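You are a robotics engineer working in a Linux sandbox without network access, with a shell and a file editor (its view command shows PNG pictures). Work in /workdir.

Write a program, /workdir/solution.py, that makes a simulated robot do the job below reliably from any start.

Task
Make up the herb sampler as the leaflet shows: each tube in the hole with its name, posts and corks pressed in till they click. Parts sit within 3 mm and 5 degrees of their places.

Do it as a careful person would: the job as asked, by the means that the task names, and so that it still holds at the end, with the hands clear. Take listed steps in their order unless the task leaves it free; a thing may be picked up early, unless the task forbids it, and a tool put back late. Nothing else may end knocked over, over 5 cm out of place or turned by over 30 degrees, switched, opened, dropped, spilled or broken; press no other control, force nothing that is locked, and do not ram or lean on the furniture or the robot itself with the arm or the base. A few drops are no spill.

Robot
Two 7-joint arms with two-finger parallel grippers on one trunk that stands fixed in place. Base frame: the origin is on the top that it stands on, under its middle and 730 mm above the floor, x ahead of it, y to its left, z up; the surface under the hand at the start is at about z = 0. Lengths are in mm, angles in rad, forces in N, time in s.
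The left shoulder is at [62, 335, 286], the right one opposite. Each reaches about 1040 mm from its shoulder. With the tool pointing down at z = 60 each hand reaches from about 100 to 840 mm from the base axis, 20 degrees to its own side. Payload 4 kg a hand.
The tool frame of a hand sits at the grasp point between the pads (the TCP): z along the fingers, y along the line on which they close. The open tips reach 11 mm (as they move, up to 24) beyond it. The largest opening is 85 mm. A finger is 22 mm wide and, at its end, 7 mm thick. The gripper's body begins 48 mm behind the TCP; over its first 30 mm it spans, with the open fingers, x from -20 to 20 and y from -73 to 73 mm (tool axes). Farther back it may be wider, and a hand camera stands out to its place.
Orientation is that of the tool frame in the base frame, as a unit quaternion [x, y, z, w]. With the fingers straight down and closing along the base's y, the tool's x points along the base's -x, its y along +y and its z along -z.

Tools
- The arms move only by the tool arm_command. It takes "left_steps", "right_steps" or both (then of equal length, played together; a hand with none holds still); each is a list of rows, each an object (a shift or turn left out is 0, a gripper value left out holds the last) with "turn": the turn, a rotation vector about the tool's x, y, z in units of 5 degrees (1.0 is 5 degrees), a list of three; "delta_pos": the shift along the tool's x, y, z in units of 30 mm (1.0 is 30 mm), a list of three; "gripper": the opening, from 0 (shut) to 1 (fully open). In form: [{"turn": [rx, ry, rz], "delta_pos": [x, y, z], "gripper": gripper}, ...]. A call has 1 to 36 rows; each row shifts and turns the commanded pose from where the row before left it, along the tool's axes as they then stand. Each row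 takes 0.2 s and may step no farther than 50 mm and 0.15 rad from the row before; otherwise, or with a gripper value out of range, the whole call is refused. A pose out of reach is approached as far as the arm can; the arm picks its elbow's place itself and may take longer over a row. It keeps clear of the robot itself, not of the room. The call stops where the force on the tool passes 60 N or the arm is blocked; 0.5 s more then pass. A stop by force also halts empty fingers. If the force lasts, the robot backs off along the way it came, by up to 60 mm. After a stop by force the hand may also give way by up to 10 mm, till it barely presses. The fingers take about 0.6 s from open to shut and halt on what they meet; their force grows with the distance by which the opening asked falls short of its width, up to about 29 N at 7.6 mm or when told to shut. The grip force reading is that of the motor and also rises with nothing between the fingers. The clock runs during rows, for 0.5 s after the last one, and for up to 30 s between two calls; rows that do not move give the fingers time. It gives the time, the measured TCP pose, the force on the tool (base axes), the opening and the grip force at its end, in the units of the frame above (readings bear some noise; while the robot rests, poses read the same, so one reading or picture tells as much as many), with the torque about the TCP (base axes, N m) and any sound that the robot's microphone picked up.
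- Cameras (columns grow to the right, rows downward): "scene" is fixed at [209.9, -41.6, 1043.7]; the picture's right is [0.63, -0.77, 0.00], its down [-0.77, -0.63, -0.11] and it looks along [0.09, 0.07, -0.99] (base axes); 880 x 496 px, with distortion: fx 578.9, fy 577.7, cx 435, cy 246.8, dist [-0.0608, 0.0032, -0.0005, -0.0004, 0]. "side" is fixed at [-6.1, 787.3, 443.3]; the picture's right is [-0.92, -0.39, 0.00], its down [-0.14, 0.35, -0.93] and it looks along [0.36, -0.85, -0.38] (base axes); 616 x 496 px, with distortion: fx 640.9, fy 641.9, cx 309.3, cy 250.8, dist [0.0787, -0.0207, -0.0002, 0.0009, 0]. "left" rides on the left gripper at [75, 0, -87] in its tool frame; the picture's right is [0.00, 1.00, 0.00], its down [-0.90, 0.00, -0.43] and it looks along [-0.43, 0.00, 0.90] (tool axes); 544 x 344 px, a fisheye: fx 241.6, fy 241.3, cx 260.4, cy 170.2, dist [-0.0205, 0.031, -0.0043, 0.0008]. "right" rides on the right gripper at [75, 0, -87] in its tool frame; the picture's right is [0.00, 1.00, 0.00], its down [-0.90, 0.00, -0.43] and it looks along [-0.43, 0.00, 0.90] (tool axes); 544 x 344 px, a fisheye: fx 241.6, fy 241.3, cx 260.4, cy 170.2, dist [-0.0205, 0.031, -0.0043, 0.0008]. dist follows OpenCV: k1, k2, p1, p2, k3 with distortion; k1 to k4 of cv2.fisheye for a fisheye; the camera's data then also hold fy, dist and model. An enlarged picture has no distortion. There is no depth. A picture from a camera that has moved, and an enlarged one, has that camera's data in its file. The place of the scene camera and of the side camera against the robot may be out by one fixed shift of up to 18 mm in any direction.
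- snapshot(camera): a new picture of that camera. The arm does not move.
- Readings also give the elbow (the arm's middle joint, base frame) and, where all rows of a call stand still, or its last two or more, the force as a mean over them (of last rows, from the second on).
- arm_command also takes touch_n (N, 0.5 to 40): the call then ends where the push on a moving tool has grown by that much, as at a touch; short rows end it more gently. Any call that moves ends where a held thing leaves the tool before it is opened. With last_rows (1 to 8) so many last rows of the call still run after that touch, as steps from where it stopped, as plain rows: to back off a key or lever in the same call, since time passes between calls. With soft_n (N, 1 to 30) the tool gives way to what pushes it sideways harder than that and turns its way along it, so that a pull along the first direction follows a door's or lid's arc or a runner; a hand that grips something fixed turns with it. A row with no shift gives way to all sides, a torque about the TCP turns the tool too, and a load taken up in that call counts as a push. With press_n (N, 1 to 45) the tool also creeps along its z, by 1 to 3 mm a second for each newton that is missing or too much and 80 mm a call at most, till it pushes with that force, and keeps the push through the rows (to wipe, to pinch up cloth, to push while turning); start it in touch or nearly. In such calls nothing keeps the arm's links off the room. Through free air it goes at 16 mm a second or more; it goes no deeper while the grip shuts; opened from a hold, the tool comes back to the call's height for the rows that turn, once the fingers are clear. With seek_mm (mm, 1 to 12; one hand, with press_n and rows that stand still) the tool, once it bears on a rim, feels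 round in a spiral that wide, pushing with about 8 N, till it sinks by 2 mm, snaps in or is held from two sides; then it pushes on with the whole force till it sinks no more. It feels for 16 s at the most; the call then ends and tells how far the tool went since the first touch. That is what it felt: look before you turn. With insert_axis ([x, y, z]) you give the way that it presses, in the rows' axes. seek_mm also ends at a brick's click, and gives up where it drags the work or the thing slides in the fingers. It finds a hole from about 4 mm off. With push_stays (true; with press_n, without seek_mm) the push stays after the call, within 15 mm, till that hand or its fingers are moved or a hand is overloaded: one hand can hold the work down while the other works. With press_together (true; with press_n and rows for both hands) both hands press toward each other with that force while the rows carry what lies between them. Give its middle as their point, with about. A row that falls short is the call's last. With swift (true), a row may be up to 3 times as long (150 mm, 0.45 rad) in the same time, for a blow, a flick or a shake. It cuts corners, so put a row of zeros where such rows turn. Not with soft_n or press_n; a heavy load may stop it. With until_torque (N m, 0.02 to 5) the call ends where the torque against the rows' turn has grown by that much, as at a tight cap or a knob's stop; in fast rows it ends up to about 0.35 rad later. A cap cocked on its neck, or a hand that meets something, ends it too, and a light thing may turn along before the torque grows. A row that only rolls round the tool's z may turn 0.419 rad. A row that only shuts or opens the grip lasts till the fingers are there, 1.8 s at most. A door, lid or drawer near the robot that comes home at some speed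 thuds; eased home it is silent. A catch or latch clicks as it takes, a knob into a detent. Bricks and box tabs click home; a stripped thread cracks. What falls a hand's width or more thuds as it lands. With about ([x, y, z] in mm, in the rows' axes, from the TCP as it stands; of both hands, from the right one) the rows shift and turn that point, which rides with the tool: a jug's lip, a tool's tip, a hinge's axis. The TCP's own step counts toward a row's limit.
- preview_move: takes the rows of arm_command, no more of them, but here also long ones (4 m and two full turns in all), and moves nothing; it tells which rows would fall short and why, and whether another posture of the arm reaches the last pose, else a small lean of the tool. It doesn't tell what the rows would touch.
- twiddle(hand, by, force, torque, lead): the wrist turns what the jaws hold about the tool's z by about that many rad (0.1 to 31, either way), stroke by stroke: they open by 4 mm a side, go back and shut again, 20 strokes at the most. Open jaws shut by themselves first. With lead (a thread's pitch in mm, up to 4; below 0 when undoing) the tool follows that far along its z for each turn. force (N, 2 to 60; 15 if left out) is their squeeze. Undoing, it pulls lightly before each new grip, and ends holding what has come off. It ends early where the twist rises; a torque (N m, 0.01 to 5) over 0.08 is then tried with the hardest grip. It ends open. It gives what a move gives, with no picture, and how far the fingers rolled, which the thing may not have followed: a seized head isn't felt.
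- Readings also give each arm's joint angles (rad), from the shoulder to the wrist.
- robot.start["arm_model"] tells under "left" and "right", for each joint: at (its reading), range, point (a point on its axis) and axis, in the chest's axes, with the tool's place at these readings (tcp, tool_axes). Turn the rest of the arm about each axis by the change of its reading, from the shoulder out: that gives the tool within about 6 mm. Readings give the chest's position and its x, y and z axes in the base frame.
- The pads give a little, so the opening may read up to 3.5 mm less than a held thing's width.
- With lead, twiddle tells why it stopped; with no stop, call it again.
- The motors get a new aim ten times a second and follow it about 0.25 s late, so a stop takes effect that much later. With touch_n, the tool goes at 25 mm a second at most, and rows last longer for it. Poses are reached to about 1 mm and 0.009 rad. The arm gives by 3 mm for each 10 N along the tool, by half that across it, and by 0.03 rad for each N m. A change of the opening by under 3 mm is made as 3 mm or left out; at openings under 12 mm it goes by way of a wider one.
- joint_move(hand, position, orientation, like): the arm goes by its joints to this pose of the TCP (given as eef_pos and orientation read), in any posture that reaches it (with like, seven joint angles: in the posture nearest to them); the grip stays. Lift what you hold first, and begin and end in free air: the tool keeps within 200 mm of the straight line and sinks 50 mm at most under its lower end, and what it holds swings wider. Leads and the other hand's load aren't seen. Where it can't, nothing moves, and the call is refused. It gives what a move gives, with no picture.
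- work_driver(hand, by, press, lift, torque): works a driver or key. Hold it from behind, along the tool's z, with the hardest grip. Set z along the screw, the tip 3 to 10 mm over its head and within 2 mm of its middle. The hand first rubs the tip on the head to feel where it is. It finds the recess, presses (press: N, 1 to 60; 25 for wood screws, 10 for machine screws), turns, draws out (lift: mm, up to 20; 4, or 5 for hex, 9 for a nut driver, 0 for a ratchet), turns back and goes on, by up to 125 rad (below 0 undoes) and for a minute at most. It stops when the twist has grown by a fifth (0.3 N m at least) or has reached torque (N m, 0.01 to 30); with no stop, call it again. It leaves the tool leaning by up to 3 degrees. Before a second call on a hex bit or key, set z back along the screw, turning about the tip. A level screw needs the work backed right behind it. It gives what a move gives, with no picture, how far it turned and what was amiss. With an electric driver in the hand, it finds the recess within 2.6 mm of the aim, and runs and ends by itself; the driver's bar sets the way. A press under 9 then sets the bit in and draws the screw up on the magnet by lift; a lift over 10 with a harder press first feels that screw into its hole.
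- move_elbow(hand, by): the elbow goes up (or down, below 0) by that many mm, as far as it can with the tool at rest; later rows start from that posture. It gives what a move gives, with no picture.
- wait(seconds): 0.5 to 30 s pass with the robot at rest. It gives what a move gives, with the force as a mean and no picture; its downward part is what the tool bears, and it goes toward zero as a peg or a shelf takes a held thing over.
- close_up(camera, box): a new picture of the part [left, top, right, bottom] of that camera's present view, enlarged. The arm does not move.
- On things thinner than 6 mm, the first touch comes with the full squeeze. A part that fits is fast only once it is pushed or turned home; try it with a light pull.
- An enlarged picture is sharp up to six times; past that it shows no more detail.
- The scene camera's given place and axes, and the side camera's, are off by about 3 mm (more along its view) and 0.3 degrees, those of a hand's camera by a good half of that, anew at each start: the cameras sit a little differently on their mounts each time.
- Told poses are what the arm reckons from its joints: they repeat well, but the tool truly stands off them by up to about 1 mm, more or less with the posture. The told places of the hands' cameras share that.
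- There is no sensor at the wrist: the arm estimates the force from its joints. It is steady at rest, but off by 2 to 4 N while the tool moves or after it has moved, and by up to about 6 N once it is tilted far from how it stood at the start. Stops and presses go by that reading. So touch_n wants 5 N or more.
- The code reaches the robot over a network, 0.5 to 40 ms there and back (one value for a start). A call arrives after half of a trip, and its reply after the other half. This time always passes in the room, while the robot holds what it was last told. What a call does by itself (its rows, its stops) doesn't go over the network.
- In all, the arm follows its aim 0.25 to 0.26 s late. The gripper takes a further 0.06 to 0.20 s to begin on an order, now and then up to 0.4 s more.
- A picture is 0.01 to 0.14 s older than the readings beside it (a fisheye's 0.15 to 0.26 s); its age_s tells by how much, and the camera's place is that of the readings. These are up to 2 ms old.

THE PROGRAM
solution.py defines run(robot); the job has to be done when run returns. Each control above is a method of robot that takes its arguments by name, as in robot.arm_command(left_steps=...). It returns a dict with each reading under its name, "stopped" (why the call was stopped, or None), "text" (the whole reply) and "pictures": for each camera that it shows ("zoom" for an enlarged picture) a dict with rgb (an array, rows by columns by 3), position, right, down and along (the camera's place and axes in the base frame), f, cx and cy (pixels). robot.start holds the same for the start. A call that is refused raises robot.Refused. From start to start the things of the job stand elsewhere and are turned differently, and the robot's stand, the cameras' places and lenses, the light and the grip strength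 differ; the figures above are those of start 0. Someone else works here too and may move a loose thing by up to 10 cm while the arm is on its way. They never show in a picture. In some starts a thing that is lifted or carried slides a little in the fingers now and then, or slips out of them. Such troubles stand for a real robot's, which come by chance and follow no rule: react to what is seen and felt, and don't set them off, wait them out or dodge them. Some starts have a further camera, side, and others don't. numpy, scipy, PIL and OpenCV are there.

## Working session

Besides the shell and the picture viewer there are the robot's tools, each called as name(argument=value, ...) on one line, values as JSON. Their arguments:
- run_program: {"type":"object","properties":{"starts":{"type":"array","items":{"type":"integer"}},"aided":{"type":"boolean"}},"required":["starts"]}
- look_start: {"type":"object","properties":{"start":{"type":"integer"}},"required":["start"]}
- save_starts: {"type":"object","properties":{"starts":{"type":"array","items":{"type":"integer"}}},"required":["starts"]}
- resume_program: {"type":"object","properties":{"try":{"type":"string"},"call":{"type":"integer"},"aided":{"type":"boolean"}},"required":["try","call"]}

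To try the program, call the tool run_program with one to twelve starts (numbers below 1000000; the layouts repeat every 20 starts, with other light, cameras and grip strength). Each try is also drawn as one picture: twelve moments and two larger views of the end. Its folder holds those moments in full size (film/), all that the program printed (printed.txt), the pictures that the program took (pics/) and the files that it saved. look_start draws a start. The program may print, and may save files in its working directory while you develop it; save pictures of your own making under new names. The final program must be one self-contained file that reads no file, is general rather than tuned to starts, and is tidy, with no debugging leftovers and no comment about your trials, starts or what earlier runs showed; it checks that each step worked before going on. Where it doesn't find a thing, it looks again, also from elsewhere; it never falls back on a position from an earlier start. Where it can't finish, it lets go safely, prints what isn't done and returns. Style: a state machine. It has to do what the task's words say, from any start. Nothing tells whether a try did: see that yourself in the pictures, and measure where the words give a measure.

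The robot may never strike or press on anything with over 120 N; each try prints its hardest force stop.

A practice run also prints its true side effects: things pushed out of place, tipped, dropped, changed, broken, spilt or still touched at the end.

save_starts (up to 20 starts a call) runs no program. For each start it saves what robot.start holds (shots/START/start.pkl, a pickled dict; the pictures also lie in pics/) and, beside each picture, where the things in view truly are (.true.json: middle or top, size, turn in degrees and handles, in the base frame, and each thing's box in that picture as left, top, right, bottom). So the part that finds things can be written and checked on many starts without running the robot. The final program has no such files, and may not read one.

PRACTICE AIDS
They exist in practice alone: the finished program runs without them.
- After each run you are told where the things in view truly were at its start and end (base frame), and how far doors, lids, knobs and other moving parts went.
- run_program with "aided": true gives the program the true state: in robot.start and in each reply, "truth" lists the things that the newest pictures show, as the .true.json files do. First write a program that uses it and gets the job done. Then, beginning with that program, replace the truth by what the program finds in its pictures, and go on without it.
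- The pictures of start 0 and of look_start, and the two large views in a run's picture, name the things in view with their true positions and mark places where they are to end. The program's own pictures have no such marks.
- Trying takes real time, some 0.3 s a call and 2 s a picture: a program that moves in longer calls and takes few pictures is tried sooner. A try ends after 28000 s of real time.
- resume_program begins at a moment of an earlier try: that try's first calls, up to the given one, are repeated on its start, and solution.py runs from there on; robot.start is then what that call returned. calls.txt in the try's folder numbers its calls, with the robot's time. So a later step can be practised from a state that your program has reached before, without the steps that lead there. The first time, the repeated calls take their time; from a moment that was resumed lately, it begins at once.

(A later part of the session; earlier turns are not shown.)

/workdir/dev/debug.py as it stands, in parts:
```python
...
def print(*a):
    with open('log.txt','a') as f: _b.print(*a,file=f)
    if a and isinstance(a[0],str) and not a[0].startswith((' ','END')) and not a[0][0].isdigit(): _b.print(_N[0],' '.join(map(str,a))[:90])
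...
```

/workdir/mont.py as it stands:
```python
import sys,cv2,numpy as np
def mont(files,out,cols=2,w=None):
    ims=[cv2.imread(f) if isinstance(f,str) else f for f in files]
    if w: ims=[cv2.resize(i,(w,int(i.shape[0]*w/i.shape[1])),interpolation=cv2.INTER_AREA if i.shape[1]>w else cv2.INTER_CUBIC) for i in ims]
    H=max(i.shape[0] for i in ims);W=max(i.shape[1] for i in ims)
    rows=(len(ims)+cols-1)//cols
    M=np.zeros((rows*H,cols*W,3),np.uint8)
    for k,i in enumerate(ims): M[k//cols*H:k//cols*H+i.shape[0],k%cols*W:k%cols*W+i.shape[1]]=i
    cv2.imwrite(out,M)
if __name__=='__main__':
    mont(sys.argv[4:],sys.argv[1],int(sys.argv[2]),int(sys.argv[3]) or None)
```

run_program(starts=[60,61,62,63,64,66,72,77])

```text
start 60: the program ran to its end; ended at 2161 s after 1359 calls; force stops 0; side effects: none; picture: runs/038_start60/film.png
truly, at the start (base frame, mm): rack rail middle [408.0, 72.0, 16.0], turned -101.0 degrees; mint tube middle [330.0, 240.0, 68.0], turned -120.0 degrees; camomile tube middle [260.0, 360.0, 68.0], turned -105.0 degrees; hibiscus tube middle [330.0, 300.0, 68.0], turned -90.0 degrees; lavender tube middle [260.0, 300.0, 68.0], turned -75.0 degrees; marigold tube middle [260.0, 240.0, 68.0], turned -60.0 degrees; rack post middle [371.0, -151.0, 19.0], turned -162.0 degrees; rack post middle [250.0, -142.0, 19.0], turned 113.0 degrees; cork stopper middle [404.0, -318.0, 23.0], turned -164.0 degrees; cork stopper middle [354.0, -204.0, 23.0], turned 152.0 degrees; cork stopper middle [374.0, -267.0, 23.0], turned -65.0 degrees; cork stopper middle [326.0, -136.0, 23.0], turned -109.0 degrees; cork stopper middle [519.0, -254.0, 14.0], turned 124.0 degrees; herb sampler leaflet middle [588.0, 105.0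, 133.0], turned -96.0 degrees; sampler board middle [330.0, 40.0, 19.0], turned -90.0 degrees; rack base middle [270.0, 40.0, 21.0], turned -90.0 degrees
truly, at the end (base frame, mm): rack rail middle [408.0, 72.0, 16.0], turned -101.0 degrees; mint tube middle [330.0, 240.0, 68.0], turned -120.0 degrees; camomile tube middle [260.0, 360.0, 68.0], turned -105.0 degrees; hibiscus tube middle [331.0, 300.0, 68.0], turned -90.0 degrees; lavender tube middle [260.0, 300.0, 68.0], turned -75.0 degrees; marigold tube middle [260.0, 240.0, 68.0], turned -60.0 degrees; rack post middle [269.0, -78.0, 56.0], turned 62.0 degrees; rack post middle [250.0, -140.0, 19.0], turned 108.0 degrees; cork stopper middle [404.0, -318.0, 23.0], turned -164.0 degrees; cork stopper middle [354.0, -204.0, 23.0], turned 152.0 degrees; cork stopper middle [374.0, -267.0, 23.0], turned -65.0 degrees; cork stopper middle [326.0, -136.0, 23.0], turned -109.0 degrees; cork stopper middle [519.0, -254.0, 14.0], turned 124.0 degrees
0 set_up: INJECT by hand
128 approach: the post is not where it was
399 approach: the post is not where it was
472 choose: there is no way to grasp a post
541 approach: the post is not where it was
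621 choose: there is no way to grasp a post
709 choose: there is no way to grasp a post
802 approach: the post is not where it was
951 choose: there is no way to grasp a post
1021 approach: the post is not where it was
1122 grasp: the fingers did not get hold of the post
1193 choose: there is no way to grasp a post
1274 grasp: the fingers did not get hold of the post
1355 grasp: the fingers did not get hold of the post
1359 Not done: 1 of 2 posts not in place.
1359 Not done: 1 of 1 rails not in place.
1359 Not done: 5 of 5 tubes not in place.
1359 Not done: 5 of 5 corks not in place.

start 61: the program ran to its end; ended at 688 s after 627 calls; force stops 0; side effects: none; picture: runs/038_start61/film.png
truly, at the start (base frame, mm): rack rail middle [390.0, -10.0, 16.0], turned -90.0 degrees; mint tube middle [330.0, 190.0, 68.0], turned -120.0 degrees; camomile tube middle [260.0, 310.0, 68.0], turned -105.0 degrees; hibiscus tube middle [330.0, 250.0, 68.0], turned -90.0 degrees; lavender tube middle [260.0, 250.0, 68.0], turned -75.0 degrees; marigold tube middle [260.0, 190.0, 68.0], turned -60.0 degrees; rack post middle [438.0, -151.0, 19.0], turned 106.0 degrees; rack post middle [315.0, -296.0, 19.0], turned 116.0 degrees; cork stopper middle [370.0, -237.0, 23.0], turned 92.0 degrees; cork stopper middle [362.0, -328.0, 23.0], turned -114.0 degrees; cork stopper middle [433.0, -286.0, 23.0], turned 21.0 degrees; cork stopper middle [320.0, -210.0, 23.0], turned -90.0 degrees; cork stopper middle [461.0, -345.0, 13.0], turned 89.0 degrees; herb sampler leaflet middle [615.0, 34.0, 133.0], turned -92.0 degrees; sampler board middle [330.0, -10.0, 19.0], turned -90.0 degrees; rack base middle [270.0, -10.0, 21.0], turned -90.0 degrees
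truly, at the end (base frame, mm): rack rail middle [271.0, -9.0, 86.0], turned -90.0 degrees; mint tube middle [271.0, 75.0, 78.0], turned -135.0 degrees; camomile tube middle [271.0, 33.0, 78.0], turned 165.0 degrees; hibiscus tube middle [271.0, -9.0, 78.0], turned -75.0 degrees; lavender tube middle [271.0, -51.0, 78.0], turned 30.0 degrees; marigold tube middle [271.0, -93.0, 78.0], turned -138.0 degrees; rack post middle [271.0, 109.0, 56.0], turned 14.0 degrees; rack post middle [271.0, -127.0, 56.0], turned 11.0 degrees; cork stopper middle [271.0, 75.0, 136.0], turned 17.0 degrees; cork stopper middle [271.0, -51.0, 136.0], turned -68.0 degrees; cork stopper middle [271.0, -93.0, 136.0], turned 94.0 degrees; cork stopper middle [271.0, -9.0, 136.0], turned -179.0 degrees; cork stopper middle [271.0, 33.0, 136.0], turned -2.0 degrees
71 approach: the left arm did not get to [ 371. -270.   85.]
315 INJECT drop tube [259. 190. 223.]
316 carry: a tube slipped out of the fingers

start 62: the program ran to its end; ended at 3017 s after 1960 calls; force stops 0; side effects: none; picture: runs/038_start62/film.png
truly, at the start (base frame, mm): rack rail middle [390.0, 40.0, 16.0], turned -90.0 degrees; mint tube middle [330.0, 240.0, 68.0], turned -120.0 degrees; camomile tube middle [260.0, 360.0, 68.0], turned -105.0 degrees; hibiscus tube middle [330.0, 300.0, 68.0], turned -90.0 degrees; lavender tube middle [260.0, 300.0, 68.0], turned -75.0 degrees; marigold tube middle [260.0, 240.0, 68.0], turned -60.0 degrees; rack post middle [448.0, 1.0, 19.0], turned -144.0 degrees; rack post middle [329.0, -256.0, 19.0], turned 90.0 degrees; cork stopper middle [379.0, -277.0, 23.0], turned 83.0 degrees; cork stopper middle [249.0, -148.0, 23.0], turned -149.0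 degrees; cork stopper middle [507.0, -260.0, 13.0], turned 101.0 degrees; cork stopper middle [333.0, -24.0, 23.0], turned -85.0 degrees; cork stopper middle [348.0, -373.0, 13.0], turned -89.0 degrees; herb sampler leaflet middle [622.0, 66.0, 133.0], turned -88.0 degrees; sampler board middle [330.0, 40.0, 19.0], turned -90.0 degrees; rack base middle [270.0, 40.0, 21.0], turned -90.0 degrees
truly, at the end (base frame, mm): rack rail middle [270.0, 41.0, 86.0], turned -90.0 degrees; mint tube middle [270.0, 125.0, 78.0], turned -135.0 degrees; camomile tube middle [270.0, 83.0, 78.0], turned 180.0 degrees; hibiscus tube middle [513.0, 119.0, 12.0], turned 3.0 degrees; lavender tube middle [270.0, -1.0, 78.0], turned 0.0 degrees; marigold tube middle [270.0, -43.0, 78.0], turned 15.0 degrees; rack post middle [269.0, -77.0, 56.0], turned 29.0 degrees; rack post middle [270.0, 159.0, 56.0], turned -70.0 degrees; cork stopper middle [270.0, -43.0, 136.0], turned 67.0 degrees; cork stopper middle [270.0, 83.0, 136.0], turned 47.0 degrees; cork stopper middle [411.0, 139.0, 24.0], turned -180.0 degrees; cork stopper middle [270.0, -1.0, 136.0], turned -41.0 degrees; cork stopper middle [270.0, 125.0, 136.0], turned -43.0 degrees
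0 set_up: INJECT by hand
133 approach: the post is not where it was
516 INJECT drop tube [280.  33. 173.]
517 carry: a tube slipped out of the fingers
620 approach: the tube is not where it was
764 grasp: the fingers did not get hold of the tube
851 approach: the tube is not where it was
949 approach: the tube is not where it was
1048 approach: the tube is not where it was
1166 choose: there is no way to grasp a tube
1264 approach: the tube is not where it was
1352 choose: there is no way to grasp a tube
1446 choose: there is no way to grasp a tube
1541 approach: the tube is not where it was
1957 approach: the tube is not where it was
1960 Not done: 1 of 5 tubes not in place.
1960 Not done: 1 of 5 corks not in place.

start 63: the program ran to its end; ended at 1012 s after 845 calls; force stops 0; side effects: none; picture: runs/038_start63/film.png
truly, at the start (base frame, mm): rack rail middle [434.0, 176.0, 16.0], turned -93.0 degrees; mint tube middle [330.0, 290.0, 68.0], turned -120.0 degrees; camomile tube middle [260.0, 410.0, 68.0], turned -105.0 degrees; hibiscus tube middle [330.0, 350.0, 68.0], turned -90.0 degrees; lavender tube middle [260.0, 350.0, 68.0], turned -75.0 degrees; marigold tube middle [260.0, 290.0, 68.0], turned -60.0 degrees; rack post middle [347.0, -64.0, 19.0], turned -127.0 degrees; rack post middle [396.0, -227.0, 19.0], turned -173.0 degrees; cork stopper middle [271.0, -76.0, 23.0], turned 17.0 degrees; cork stopper middle [322.0, -203.0, 23.0], turned -142.0 degrees; cork stopper middle [373.0, -136.0, 23.0], turned 45.0 degrees; cork stopper middle [468.0, 5.0, 14.0], turned 88.0 degrees; cork stopper middle [439.0, -250.0, 23.0], turned 73.0 degrees; herb sampler leaflet middle [608.0, 164.0, 133.0], turned -84.0 degrees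; sampler board middle [330.0, 90.0, 19.0], turned -90.0 degrees; rack base middle [270.0, 90.0, 21.0], turned -90.0 degrees
truly, at the end (base frame, mm): rack rail middle [272.0, 90.0, 86.0], turned -91.0 degrees; mint tube middle [272.0, 173.0, 78.0], turned 76.0 degrees; camomile tube middle [272.0, 132.0, 78.0], turned 150.0 degrees; hibiscus tube middle [271.0, 89.0, 78.0], turned -169.0 degrees; lavender tube middle [271.0, 48.0, 78.0], turned -167.0 degrees; marigold tube middle [270.0, 6.0, 78.0], turned -61.0 degrees; rack post middle [270.0, -28.0, 56.0], turned 7.0 degrees; rack post middle [272.0, 208.0, 56.0], turned -19.0 degrees; cork stopper middle [272.0, 132.0, 136.0], turned 45.0 degrees; cork stopper middle [271.0, 48.0, 136.0], turned 129.0 degrees; cork stopper middle [271.0, 89.0, 136.0], turned -105.0 degrees; cork stopper middle [272.0, 173.0, 136.0], turned -101.0 degrees; cork stopper middle [270.0, 6.0, 136.0], turned 16.0 degrees; herb sampler leaflet middle [609.0, 164.0, 133.0], turned -84.0 degrees
0 set_up: INJECT by hand
27 set_up: the board is not in sight
355 approach: the tube is not where it was
417 INJECT drop tube [270. 173. 173.]
418 carry: a tube slipped out of the fingers

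start 64: the program ran to its end; ended at 739 s after 650 calls; force stops 0; side effects: none; picture: runs/038_start64/film.png
truly, at the start (base frame, mm): rack rail middle [390.0, 40.0, 16.0], turned -90.0 degrees; mint tube middle [330.0, 240.0, 68.0], turned -120.0 degrees; camomile tube middle [260.0, 360.0, 68.0], turned -105.0 degrees; hibiscus tube middle [330.0, 300.0, 68.0], turned -90.0 degrees; lavender tube middle [260.0, 300.0, 68.0], turned -75.0 degrees; marigold tube middle [260.0, 240.0, 68.0], turned -60.0 degrees; rack post middle [338.0, -87.0, 19.0], turned -180.0 degrees; rack post middle [377.0, -265.0, 19.0], turned 148.0 degrees; cork stopper middle [282.0, -203.0, 23.0], turned -55.0 degrees; cork stopper middle [340.0, -309.0, 23.0], turned -159.0 degrees; cork stopper middle [396.0, -310.0, 23.0], turned 137.0 degrees; cork stopper middle [335.0, 81.0, 23.0], turned 36.0 degrees; cork stopper middle [377.0, -189.0, 23.0], turned 161.0 degrees; rack base middle [270.0, 40.0, 21.0], turned -90.0 degrees; sampler board middle [330.0, 40.0, 19.0], turned -90.0 degrees; herb sampler leaflet middle [609.0, 106.0, 133.0], turned -85.0 degrees
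truly, at the end (base frame, mm): rack rail middle [270.0, 42.0, 86.0], turned -90.0 degrees; mint tube middle [271.0, 125.0, 78.0], turned -151.0 degrees; camomile tube middle [271.0, 83.0, 78.0], turned 149.0 degrees; hibiscus tube middle [269.0, 42.0, 78.0], turned -143.0 degrees; lavender tube middle [270.0, -1.0, 78.0], turned -150.0 degrees; marigold tube middle [270.0, -43.0, 78.0], turned 15.0 degrees; rack post middle [269.0, -77.0, 56.0], turned 109.0 degrees; rack post middle [270.0, 159.0, 56.0], turned -71.0 degrees; cork stopper middle [270.0, -1.0, 136.0], turned -160.0 degrees; cork stopper middle [269.0, 42.0, 136.0], turned 140.0 degrees; cork stopper middle [270.0, -43.0, 136.0], turned -164.0 degrees; cork stopper middle [271.0, 83.0, 136.0], turned -25.0 degrees; cork stopper middle [271.0, 125.0, 136.0], turned -4.0 degrees
304 INJECT drop tube [331. 300. 198.]
305 carry: a tube slipped out of the fingers

start 66: the program ran to its end; ended at 911 s after 712 calls; force stops 0; side effects: none; picture: runs/038_start66/film.png
truly, at the start (base frame, mm): rack rail middle [417.0, 187.0, 16.0], turned 80.0 degrees; mint tube middle [330.0, 240.0, 68.0], turned -120.0 degrees; camomile tube middle [260.0, 360.0, 68.0], turned -105.0 degrees; hibiscus tube middle [330.0, 300.0, 68.0], turned -90.0 degrees; lavender tube middle [260.0, 300.0, 68.0], turned -75.0 degrees; marigold tube middle [260.0, 240.0, 68.0], turned -60.0 degrees; rack post middle [393.0, -98.0, 19.0], turned -125.0 degrees; rack post middle [272.0, -126.0, 19.0], turned -133.0 degrees; cork stopper middle [408.0, -266.0, 23.0], turned -8.0 degrees; cork stopper middle [393.0, -331.0, 13.0], turned -160.0 degrees; cork stopper middle [286.0, -266.0, 23.0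], turned 100.0 degrees; cork stopper middle [436.0, -22.0, 23.0], turned -130.0 degrees; cork stopper middle [280.0, -381.0, 13.0], turned -177.0 degrees; herb sampler leaflet middle [587.0, -30.0, 133.0], turned -90.0 degrees; rack base middle [270.0, 40.0, 21.0], turned -90.0 degrees; sampler board middle [330.0, 40.0, 19.0], turned -90.0 degrees
truly, at the end (base frame, mm): rack rail middle [269.0, 40.0, 86.0], turned 90.0 degrees; mint tube middle [465.0, 129.0, 13.0], turned -180.0 degrees; camomile tube middle [269.0, 82.0, 78.0], turned 151.0 degrees; hibiscus tube middle [269.0, 40.0, 78.0], turned -119.0 degrees; lavender tube middle [270.0, -2.0, 78.0], turned -148.0 degrees; marigold tube middle [269.0, -45.0, 78.0], turned 15.0 degrees; rack post middle [269.0, 158.0, 56.0], turned 61.0 degrees; rack post middle [270.0, -78.0, 56.0], turned 36.0 degrees; cork stopper middle [408.0, -266.0, 23.0], turned -8.0 degrees; cork stopper middle [393.0, -331.0, 13.0], turned -160.0 degrees; cork stopper middle [286.0, -266.0, 23.0], turned 100.0 degrees; cork stopper middle [436.0, -22.0, 23.0], turned -130.0 degrees; cork stopper middle [280.0, -381.0, 13.0], turned -177.0 degrees
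0 set_up: INJECT by hand
25 set_up: the board is not in sight
347 INJECT drop tube [269. 126. 172.]
348 carry: a tube slipped out of the fingers
474 choose: there is no way to grasp a tube
497 choose: there is no way to grasp a tube
520 choose: there is no way to grasp a tube
543 choose: there is no way to grasp a tube
567 choose: there is no way to grasp a tube
591 choose: there is no way to grasp a tube
617 choose: there is no way to grasp a tube
640 choose: there is no way to grasp a tube
663 choose: there is no way to grasp a tube
686 choose: there is no way to grasp a tube
709 choose: there is no way to grasp a tube
712 Not done: 1 of 5 tubes not in place.
712 Not done: 5 of 5 corks not in place.

start 72: the program ran to its end; ended at 1107 s after 905 calls; force stops 0; side effects: none; picture: runs/038_start72/film.png
truly, at the start (base frame, mm): rack rail middle [390.0, -60.0, 16.0], turned -90.0 degrees; mint tube middle [330.0, 140.0, 68.0], turned -120.0 degrees; camomile tube middle [260.0, 260.0, 68.0], turned -105.0 degrees; hibiscus tube middle [330.0, 200.0, 68.0], turned -90.0 degrees; lavender tube middle [260.0, 200.0, 68.0], turned -75.0 degrees; marigold tube middle [260.0, 140.0, 68.0], turned -60.0 degrees; rack post middle [372.0, -224.0, 19.0], turned -171.0 degrees; rack post middle [250.0, -350.0, 19.0], turned 159.0 degrees; cork stopper middle [500.0, -395.0, 13.0], turned -89.0 degrees; cork stopper middle [277.0, -225.0, 23.0], turned -165.0 degrees; cork stopper middle [392.0, -415.0, 23.0], turned 10.0 degrees; cork stopper middle [320.0, -260.0, 23.0], turned -90.0 degrees; cork stopper middle [335.0, -347.0, 23.0], turned 94.0 degrees; herb sampler leaflet middle [602.0, -119.0, 133.0], turned -92.0 degrees; sampler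 board middle [330.0, -60.0, 19.0], turned -90.0 degrees; rack base middle [270.0, -60.0, 21.0], turned -90.0 degrees
truly, at the end (base frame, mm): rack rail middle [271.0, -60.0, 86.0], turned -90.0 degrees; mint tube middle [271.0, 25.0, 78.0], turned -165.0 degrees; camomile tube middle [271.0, -18.0, 78.0], turned -15.0 degrees; hibiscus tube middle [271.0, -60.0, 78.0], turned -45.0 degrees; lavender tube middle [271.0, -102.0, 78.0], turned 30.0 degrees; marigold tube middle [271.0, -144.0, 78.0], turned 60.0 degrees; rack post middle [271.0, -178.0, 56.0], turned -46.0 degrees; rack post middle [270.0, 58.0, 56.0], turned -5.0 degrees; cork stopper middle [271.0, -18.0, 136.0], turned -70.0 degrees; cork stopper middle [271.0, 25.0, 136.0], turned 179.0 degrees; cork stopper middle [271.0, -102.0, 136.0], turned 71.0 degrees; cork stopper middle [271.0, -144.0, 136.0], turned -29.0 degrees; cork stopper middle [271.0, -60.0, 136.0], turned 154.0 degrees
0 set_up: INJECT by hand
361 INJECT drop tube [331. 199. 198.]
362 carry: a tube slipped out of the fingers
686 choose: there is no way to grasp a cork

start 77: the program ran to its end; ended at 1067 s after 929 calls; force stops 0; side effects: none; picture: runs/038_start77/film.png
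truly, at the start (base frame, mm): rack rail middle [307.0, 74.0, 16.0], turned -90.0 degrees; mint tube middle [280.0, 240.0, 68.0], turned -120.0 degrees; camomile tube middle [210.0, 360.0, 68.0], turned -105.0 degrees; hibiscus tube middle [280.0, 300.0, 68.0], turned -90.0 degrees; lavender tube middle [210.0, 300.0, 68.0], turned -75.0 degrees; marigold tube middle [210.0, 240.0, 68.0], turned -60.0 degrees; rack post middle [323.0, -138.0, 19.0], turned 93.0 degrees; rack post middle [359.0, -267.0, 19.0], turned 129.0 degrees; cork stopper middle [391.0, -208.0, 23.0], turned -17.0 degrees; cork stopper middle [306.0, -285.0, 23.0], turned 151.0 degrees; cork stopper middle [205.0, -280.0, 23.0], turned -90.0 degrees; cork stopper middle [410.0, -129.0, 13.0], turned -101.0 degrees; cork stopper middle [241.0, -231.0, 23.0], turned -135.0 degrees; herb sampler leaflet middle [568.0, 35.0, 133.0], turned -90.0 degrees; sampler board middle [280.0, 40.0, 19.0], turned -90.0 degrees; rack base middle [220.0, 40.0, 21.0], turned -90.0 degrees
truly, at the end (base frame, mm): rack rail middle [220.0, 41.0, 86.0], turned -90.0 degrees; mint tube middle [220.0, 126.0, 78.0], turned -89.0 degrees; camomile tube middle [220.0, 83.0, 78.0], turned 149.0 degrees; hibiscus tube middle [220.0, 41.0, 78.0], turned -123.0 degrees; lavender tube middle [221.0, -1.0, 78.0], turned -60.0 degrees; marigold tube middle [220.0, -44.0, 78.0], turned 10.0 degrees; rack post middle [219.0, -77.0, 56.0], turned 87.0 degrees; rack post middle [221.0, 159.0, 56.0], turned 17.0 degrees; cork stopper middle [220.0, -44.0, 136.0], turned 27.0 degrees; cork stopper middle [221.0, -1.0, 136.0], turned -149.0 degrees; cork stopper middle [220.0, 126.0, 136.0], turned 150.0 degrees; cork stopper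 middle [220.0, 41.0, 136.0], turned 157.0 degrees; cork stopper middle [220.0, 83.0, 136.0], turned 119.0 degrees
345 INJECT drop tube [219. 125. 173.]
346 carry: a tube slipped out of the fingers
471 choose: there is no way to grasp a tube
```

```bash
cd /workdir/runs && grep -B16 -A3 "did not get to" 038_start61/log.txt | cut -c1-170; echo =====; head -90 038_start60/log.txt | grep -v "tube \[" | cut -c1-190
```

```text
    cork [ 375.9 -237.8   22.9] tilt 0.0 az 0 sc 0.79 
    cork [ 325.7 -210.8   22.9] tilt 0.0 az 0 sc 0.79 
    cork [ 368.  -328.9   22.9] tilt 0.0 az 0 sc 0.79 
    post [ 321.4 -297.4   18.8] tilt 90.0 az -154 sc 0.73 
    cork [ 438.8 -286.7   22.8] tilt 0.0 az 0 sc 0.71 
    post [ 443.6 -152.    18.9] tilt 90.0 az -164 sc 0.70 
    cork [ 466.9 -345.4   12.9] tilt 0.0 az 0 sc 0.61 
22 t7 c11 CALIBRATE
    fix [-4.9   0.98 -9.51] [array([ 1.03,  1.14, -2.82]), array([-1.51, -0.45,  1.94])] base [269.6  -9.7  21.2] tilt 0.0 az -90 sc 0.94 board [330.6  -9.9   5. ] tilt 0
62 t65 c13 CHOOSE
    plan 17.1 left [ 338.1 -286.    37.7] (26,38) open 32 post [ 316.5 -296.4   18.8] tilt 90.0 az -154 sc 0.73 herb None
62 t65 c15 APPROACH
      refused joint_move it found no way there; nothing moved
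      refused joint_move it found no way there; nothing moved
       joint_move
      refused joint_move it found no way there; nothing moved
approach: the left arm did not get to [ 371. -270.   85.]
71 t77 c15 RECOVER
72 t78 c15 SURVEY
    rail [390.9  -9.6  16.1] tilt 0.0 az -90 sc 0.95 
=====
set_up: INJECT by hand
0 t0 c0 RECOVER
1 t1 c0 SET_UP
    rail [408.   70.3  15.5] tilt 0.0 az -101 sc 0.69 
    cork [ 327.3 -140.    22.9] tilt 0.0 az 0 sc 0.48 
26 t16 c59 CALIBRATE
    fix [0.8  1.9  3.91] [array([ 1.45,  0.41, -3.95]), array([0.39, 0.27, 0.6 ])] base [269.4  40.1  20.8] tilt 0.0 az -90 sc 0.80 board [330.8  39.5   5. ] tilt 0.0 az 90 sc 0.66
69 t88 c61 CHOOSE
69 t88 c61 INSPECT
69 t88 c61 CHOOSE
69 t88 c61 SEARCH
    rail [408.8  72.2  15.5] tilt 0.0 az -101 sc 0.69 
    cork [ 328.1 -138.1   22.9] tilt 0.0 az 0 sc 0.48 
    rail [408.8  72.2  15.5] tilt 0.0 az -101 sc 0.69 
    cork [ 328.1 -138.1   22.9] tilt 0.0 az 0 sc 0.48 
    rail [408.8  72.2  15.5] tilt 0.0 az -101 sc 0.69 
    cork [ 328.1 -138.1   22.9] tilt 0.0 az 0 sc 0.48 
    rail [408.8  72.2  15.5] tilt 0.0 az -101 sc 0.69 
    cork [ 328.1 -138.1   22.9] tilt 0.0 az 0 sc 0.48 
    cork [432.1 311.8  24. ] tilt 90.0 az -0 sc 0.47 
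    rail [408.8  72.2  15.5] tilt 0.0 az -101 sc 0.69 
    cork [ 328.1 -138.1   22.9] tilt 0.0 az 0 sc 0.48 
    cork [432.1 311.8  24. ] tilt 90.0 az -0 sc 0.47 
    rail [408.8  72.2  15.5] tilt 0.0 az -101 sc 0.69 
    cork [ 328.1 -138.1   22.9] tilt 0.0 az 0 sc 0.48 
    cork [432.1 311.8  24. ] tilt 90.0 az -0 sc 0.47 
    cork [ 353.1 -204.4   22.8] tilt 0.0 az 0 sc 0.74 
    post [ 370.6 -151.6   18.6] tilt 90.0 az -69 sc 0.62 
    cork [ 259.6 -143.4   24. ] tilt 90.0 az 107 sc 0.52 
    rail [408.8  72.2  15.5] tilt 0.0 az -101 sc 0.69 
    cork [ 328.1 -138.1   22.9] tilt 0.0 az 0 sc 0.48 
    cork [432.1 311.8  24. ] tilt 90.0 az -0 sc 0.47 
    cork [ 353.1 -204.4   22.8] tilt 0.0 az 0 sc 0.74 
    post [ 370.6 -151.6   18.6] tilt 90.0 az -69 sc 0.62 
    cork [ 259.6 -143.4   24. ] tilt 90.0 az 107 sc 0.52 
    rail [408.8  72.2  15.5] tilt 0.0 az -101 sc 0.69 
    cork [ 328.1 -138.1   22.9] tilt 0.0 az 0 sc 0.48 
    cork [432.1 311.8  24. ] tilt 90.0 az -0 sc 0.47 
    cork [ 353.1 -204.4   22.8] tilt 0.0 az 0 sc 0.74 
    post [ 370.6 -151.6   18.6] tilt 90.0 az -69 sc 0.62 
    cork [ 259.6 -143.4   24. ] tilt 90.0 az 107 sc 0.52 
    cork [ 373.3 -267.3   22.8] tilt 0.0 az 0 sc 0.70 
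    rail [408.8  72.2  15.5] tilt 0.0 az -101 sc 0.69 
    cork [ 328.1 -138.1   22.9] tilt 0.0 az 0 sc 0.48 
    cork [432.1 311.8  24. ] tilt 90.0 az -0 sc 0.47 
```

```bash
cd /workdir && cat dev/vv.sh; ls runs/038_start60/v*stock* | head -3; python3 - <<'E'
import cv2,glob,numpy as np
fs=[sorted(glob.glob('/workdir/runs/038_start60/v*stock*'))[0],sorted(glob.glob('/workdir/runs/038_start60/v*stock*'))[2],sorted(glob.glob('/workdir/runs/038_start66/v*stock*'))[-1],sorted(glob.glob('/workdir/runs/038_start62/v*stock*'))[-1]]
print(fs)
ims=[cv2.imread(f) for f in fs]
cv2.imwrite('/workdir/pics/a.png',np.hstack([cv2.resize(i,None,fx=1000/i.shape[0],fy=1000/i.shape[0],interpolation=cv2.INTER_AREA) for i in ims]))
E
```

```text
#!/bin/bash
# montage of the overlay pictures of a run: vv.sh RUN GLOB [cols] [width]
cd /workdir/runs/$1; python3 /workdir/mont.py /workdir/pics/a.png ${3:-4} ${4:-420} $(ls v*.jpg | grep -E "$2" | head -${P:-16})
runs/038_start60/v001_stock.jpg
runs/038_start60/v002_stock.jpg
runs/038_start60/v003_stock.jpg
['/workdir/runs/038_start60/v001_stock.jpg', '/workdir/runs/038_start60/v003_stock.jpg', '/workdir/runs/038_start66/v057_stock.jpg', '/workdir/runs/038_start62/v310_stock.jpg']
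```

View /workdir/pics/a.png

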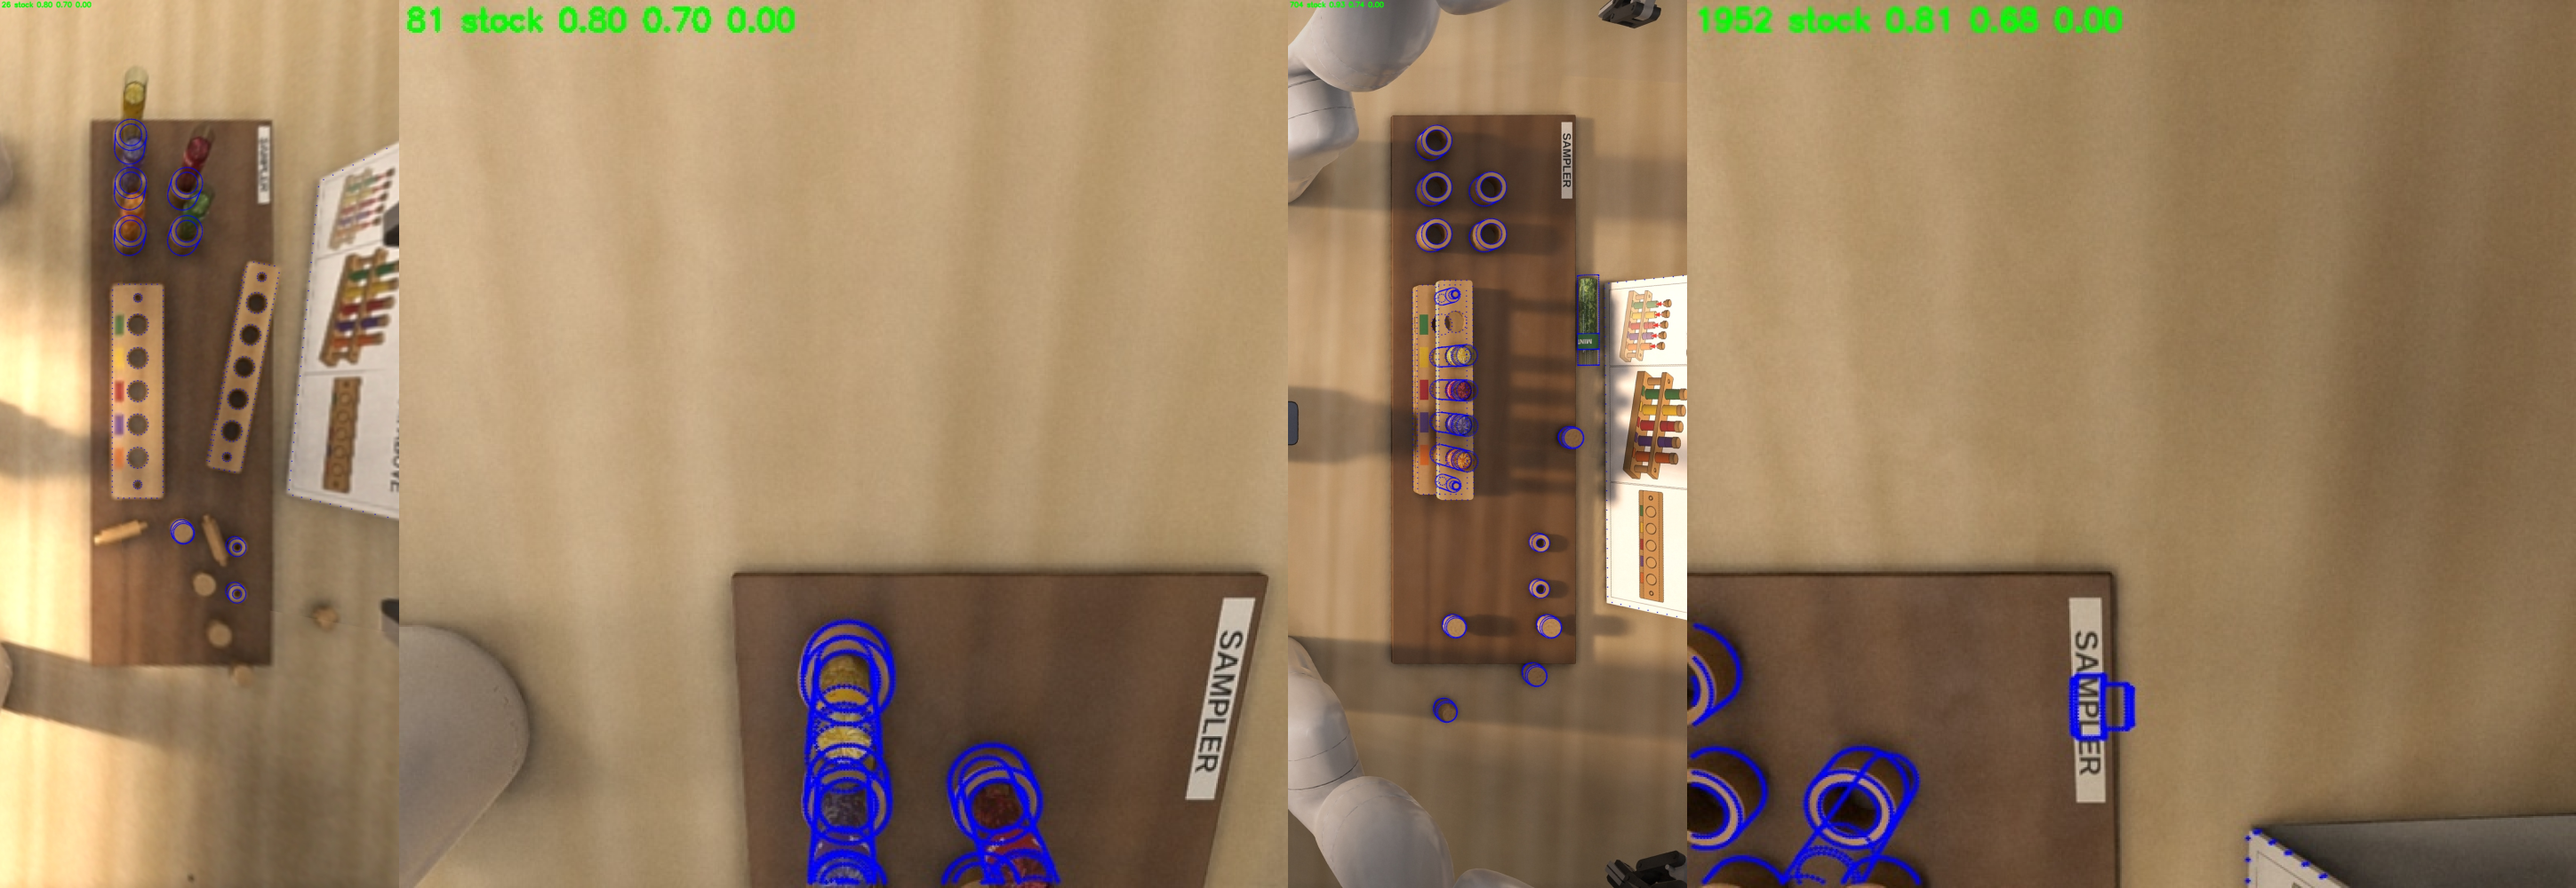

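```bash
cd /workdir/runs && grep -E "seen|plan|^[a-z_]+:|post \[" 038_start60/log.txt | uniq | cut -c1-150 | awk '!s[$0]++' | head -70; ls 038_start60 | grep jpg | head -40 | tr '\n' ' '
```

```text
set_up: INJECT by hand
    post [ 370.6 -151.6   18.6] tilt 90.0 az -69 sc 0.62 
    plan 8.6 right [ 372.7 -157.2   37.4] (-69,38) open 25 post [ 370.6 -151.6   18.6] tilt 90.0 az -69 sc 0.62 herb None
    seen post [ 373.5 -150.5   18.5] tilt 90.0 az -65 sc 0.08 moved [ 2.9  1.1 -0.1] 
approach: the post is not where it was
    post [343.  -78.4  18.6] tilt 90.0 az -70 sc 0.63 
    plan 14.0 right [334.2 -54.5  36.5] (-250,45) open 25 post [343.  -78.4  18.6] tilt 90.0 az -70 sc 0.63 herb None
    seen post [343.3 -78.7  18.9] tilt 90.0 az -69 sc 0.71 moved [ 0.2 -0.3  0.3] 
    plan 13.6 right [334.3 -54.9  36.8] (-249,45) open 25 post [343.3 -78.7  18.9] tilt 90.0 az -69 sc 0.63 herb None
    plan 21.0 left [283.8 -69.9  66.5] (30,45) open 32 post [269.3 -78.3  55.8] tilt 180.0 az -90 sc 0.64 herb None
    seen post [269.9 -77.3  55.8] tilt 180.0 az -90 sc 0.61 moved [0.6 1.  0. ] 
    plan 20.0 left [284.4 -68.9  66.6] (30,45) open 32 post [269.9 -77.3  55.8] tilt 180.0 az -90 sc 0.64 herb None
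    plan 2.8 left [401.3 366.9  36.9] (-90,-45) open 32 post [401.3 349.4  19. ] tilt 90.0 az 90 sc 0.75 herb None
    seen post [408. 349.  19.] tilt 90.0 az 90 sc 0.85 moved [ 6.7 -0.4  0. ] 
    plan 2.6 left [407.9 366.5  36.9] (-90,-45) open 32 post [408. 349.  19.] tilt 90.0 az 90 sc 0.75 herb None
    post [220.7 377.3  19. ] tilt 90.0 az -92 sc 0.42 
    plan 25.0 left [221.4 402.8  36.9] (-92,-45) open 32 post [220.7 377.3  19. ] tilt 90.0 az -92 sc 0.42 herb None
    seen post [221.3 376.   18.6] tilt 90.0 az -90 sc 0.32 moved [ 0.6 -1.3 -0.3] 
    post [221.2  26.7  18.9] tilt 90.0 az -95 sc 0.41 
    plan None
choose: there is no way to grasp a post
    post [437.9 363.9  18.9] tilt 90.0 az -90 sc 0.47 
    plan 3.1 left [437.9 348.   37.8] (-90,38) open 32 post [437.9 363.9  18.9] tilt 90.0 az -90 sc 0.47 herb None
    seen post [440.2 359.3  17.1] tilt 90.0 az -90 sc 0.23 moved [ 2.3 -4.6 -1.8] 
    post [445.1 107.1  19. ] tilt 90.0 az -101 sc 0.43 
    post [222.3  62.8  18.9] tilt 90.0 az -90 sc 0.44 
    post [440.  345.1  18.9] tilt 90.0 az -90 sc 0.44 
    plan 3.0 left [440.  329.1  37.7] (-90,38) open 32 post [440.  345.1  18.9] tilt 90.0 az -90 sc 0.44 herb None
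    seen post [440.4 348.3  16.4] tilt 90.0 az -90 sc 0.31 moved [ 0.4  3.1 -2.5] 
    post [255.5 394.6  19.1] tilt 90.0 az -180 sc 0.39 
    post [438.8 363.7  18.9] tilt 90.0 az -90 sc 0.44 
    plan 3.1 left [438.7 347.7  37.8] (-90,38) open 32 post [438.8 363.7  18.9] tilt 90.0 az -90 sc 0.44 herb None
    seen post [440.2 359.4  17.4] tilt 90.0 az -90 sc 0.23 moved [ 1.5 -4.3 -1.5] 
    post [440.6 341.5  18.9] tilt 90.0 az -90 sc 0.41 
    plan 3.1 left [440.6 325.5  37.7] (-90,38) open 32 post [440.6 341.5  18.9] tilt 90.0 az -90 sc 0.41 herb None
    seen post [440.2 348.1  16.3] tilt 90.0 az -90 sc 0.31 moved [-0.4  6.6 -2.6] 
    plan 24.7 left [440.2 342.1  42.2] (-90,0) open 32 post [440.2 348.1  16.3] tilt 90.0 az -90 sc 0.41 herb None
    seen post [440.  354.8  14.7] tilt 90.0 az -90 sc 0.35 moved [-0.3  6.7 -1.6] 
    plan 24.4 left [440.  348.8  40.6] (-90,0) open 32 post [440.  354.8  14.7] tilt 90.0 az -90 sc 0.41 herb None
grasp: the fingers did not get hold of the post
    post [221.9  30.3  18.9] tilt 90.0 az -92 sc 0.38 
    post [438.7 326.2  19.1] tilt 90.0 az -90 sc 0.39 
    plan 2.9 left [438.7 310.2  38. ] (-90,38) open 32 post [438.7 326.2  19.1] tilt 90.0 az -90 sc 0.39 herb None
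    seen post [440.2 324.2  16. ] tilt 90.0 az -90 sc 0.31 moved [ 1.4 -2.  -3.2] 
    plan 25.0 left [440.2 318.2  41.9] (-90,0) open 32 post [440.2 324.2  16. ] tilt 90.0 az -90 sc 0.39 herb None
    seen post [440.3 320.7  14.1] tilt 90.0 az -90 sc 0.32 moved [ 0.1 -3.6 -1.9] 
    plan 24.7 left [440.3 314.7  40. ] (-90,0) open 32 post [440.3 320.7  14.1] tilt 90.0 az -90 sc 0.39 herb None
    post [221.2 377.6  19.1] tilt 90.0 az -89 sc 0.40 
    plan 26.5 left [220.6 403.1  37. ] (-89,-45) open 32 post [221.2 377.6  19.1] tilt 90.0 az -89 sc 0.40 herb None
    seen post [220.  377.2  19.4] tilt 90.0 az -90 sc 0.32 moved [-1.2 -0.4  0.3] 
    plan 26.0 left [220.1 402.7  37.3] (-90,-45) open 32 post [220.  377.2  19.4] tilt 90.0 az -90 sc 0.40 herb None
v001_stock.jpg v002_stock.jpg v003_stock.jpg v004_stock.jpg v005_stock.jpg v006_stock.jpg v007_stock.jpg v008_stock.jpg v009_stock.jpg v010_stock.jpg v011_seen.jpg v012_stock.jpg v013_stock.jpg v014_stock.jpg v015_stock.jpg v016_stock.jpg v017_stock.jpg v018_stock.jpg v019_stock.jpg v020_stock.jpg v021_stock.jpg v022_seen.jpg v023_load.jpg v024_rack.jpg v025_seen.jpg v026_rack.jpg v027_load.jpg v028_seen.jpg v029_load.jpg v030_rack.jpg v031_seat.jpg v032_stock.jpg v033_seat.jpg v034_seat.jpg v035_seat.jpg v036_seat.jpg v037_seat.jpg v038_seat.jpg v039_stock.jpg v040_stock.jpg 
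```

```bash
cd /workdir && P=12 dev/vv.sh 038_start60 'v00[5-9]|v01[0-3]' 4 480
```

```text
(no output)
```

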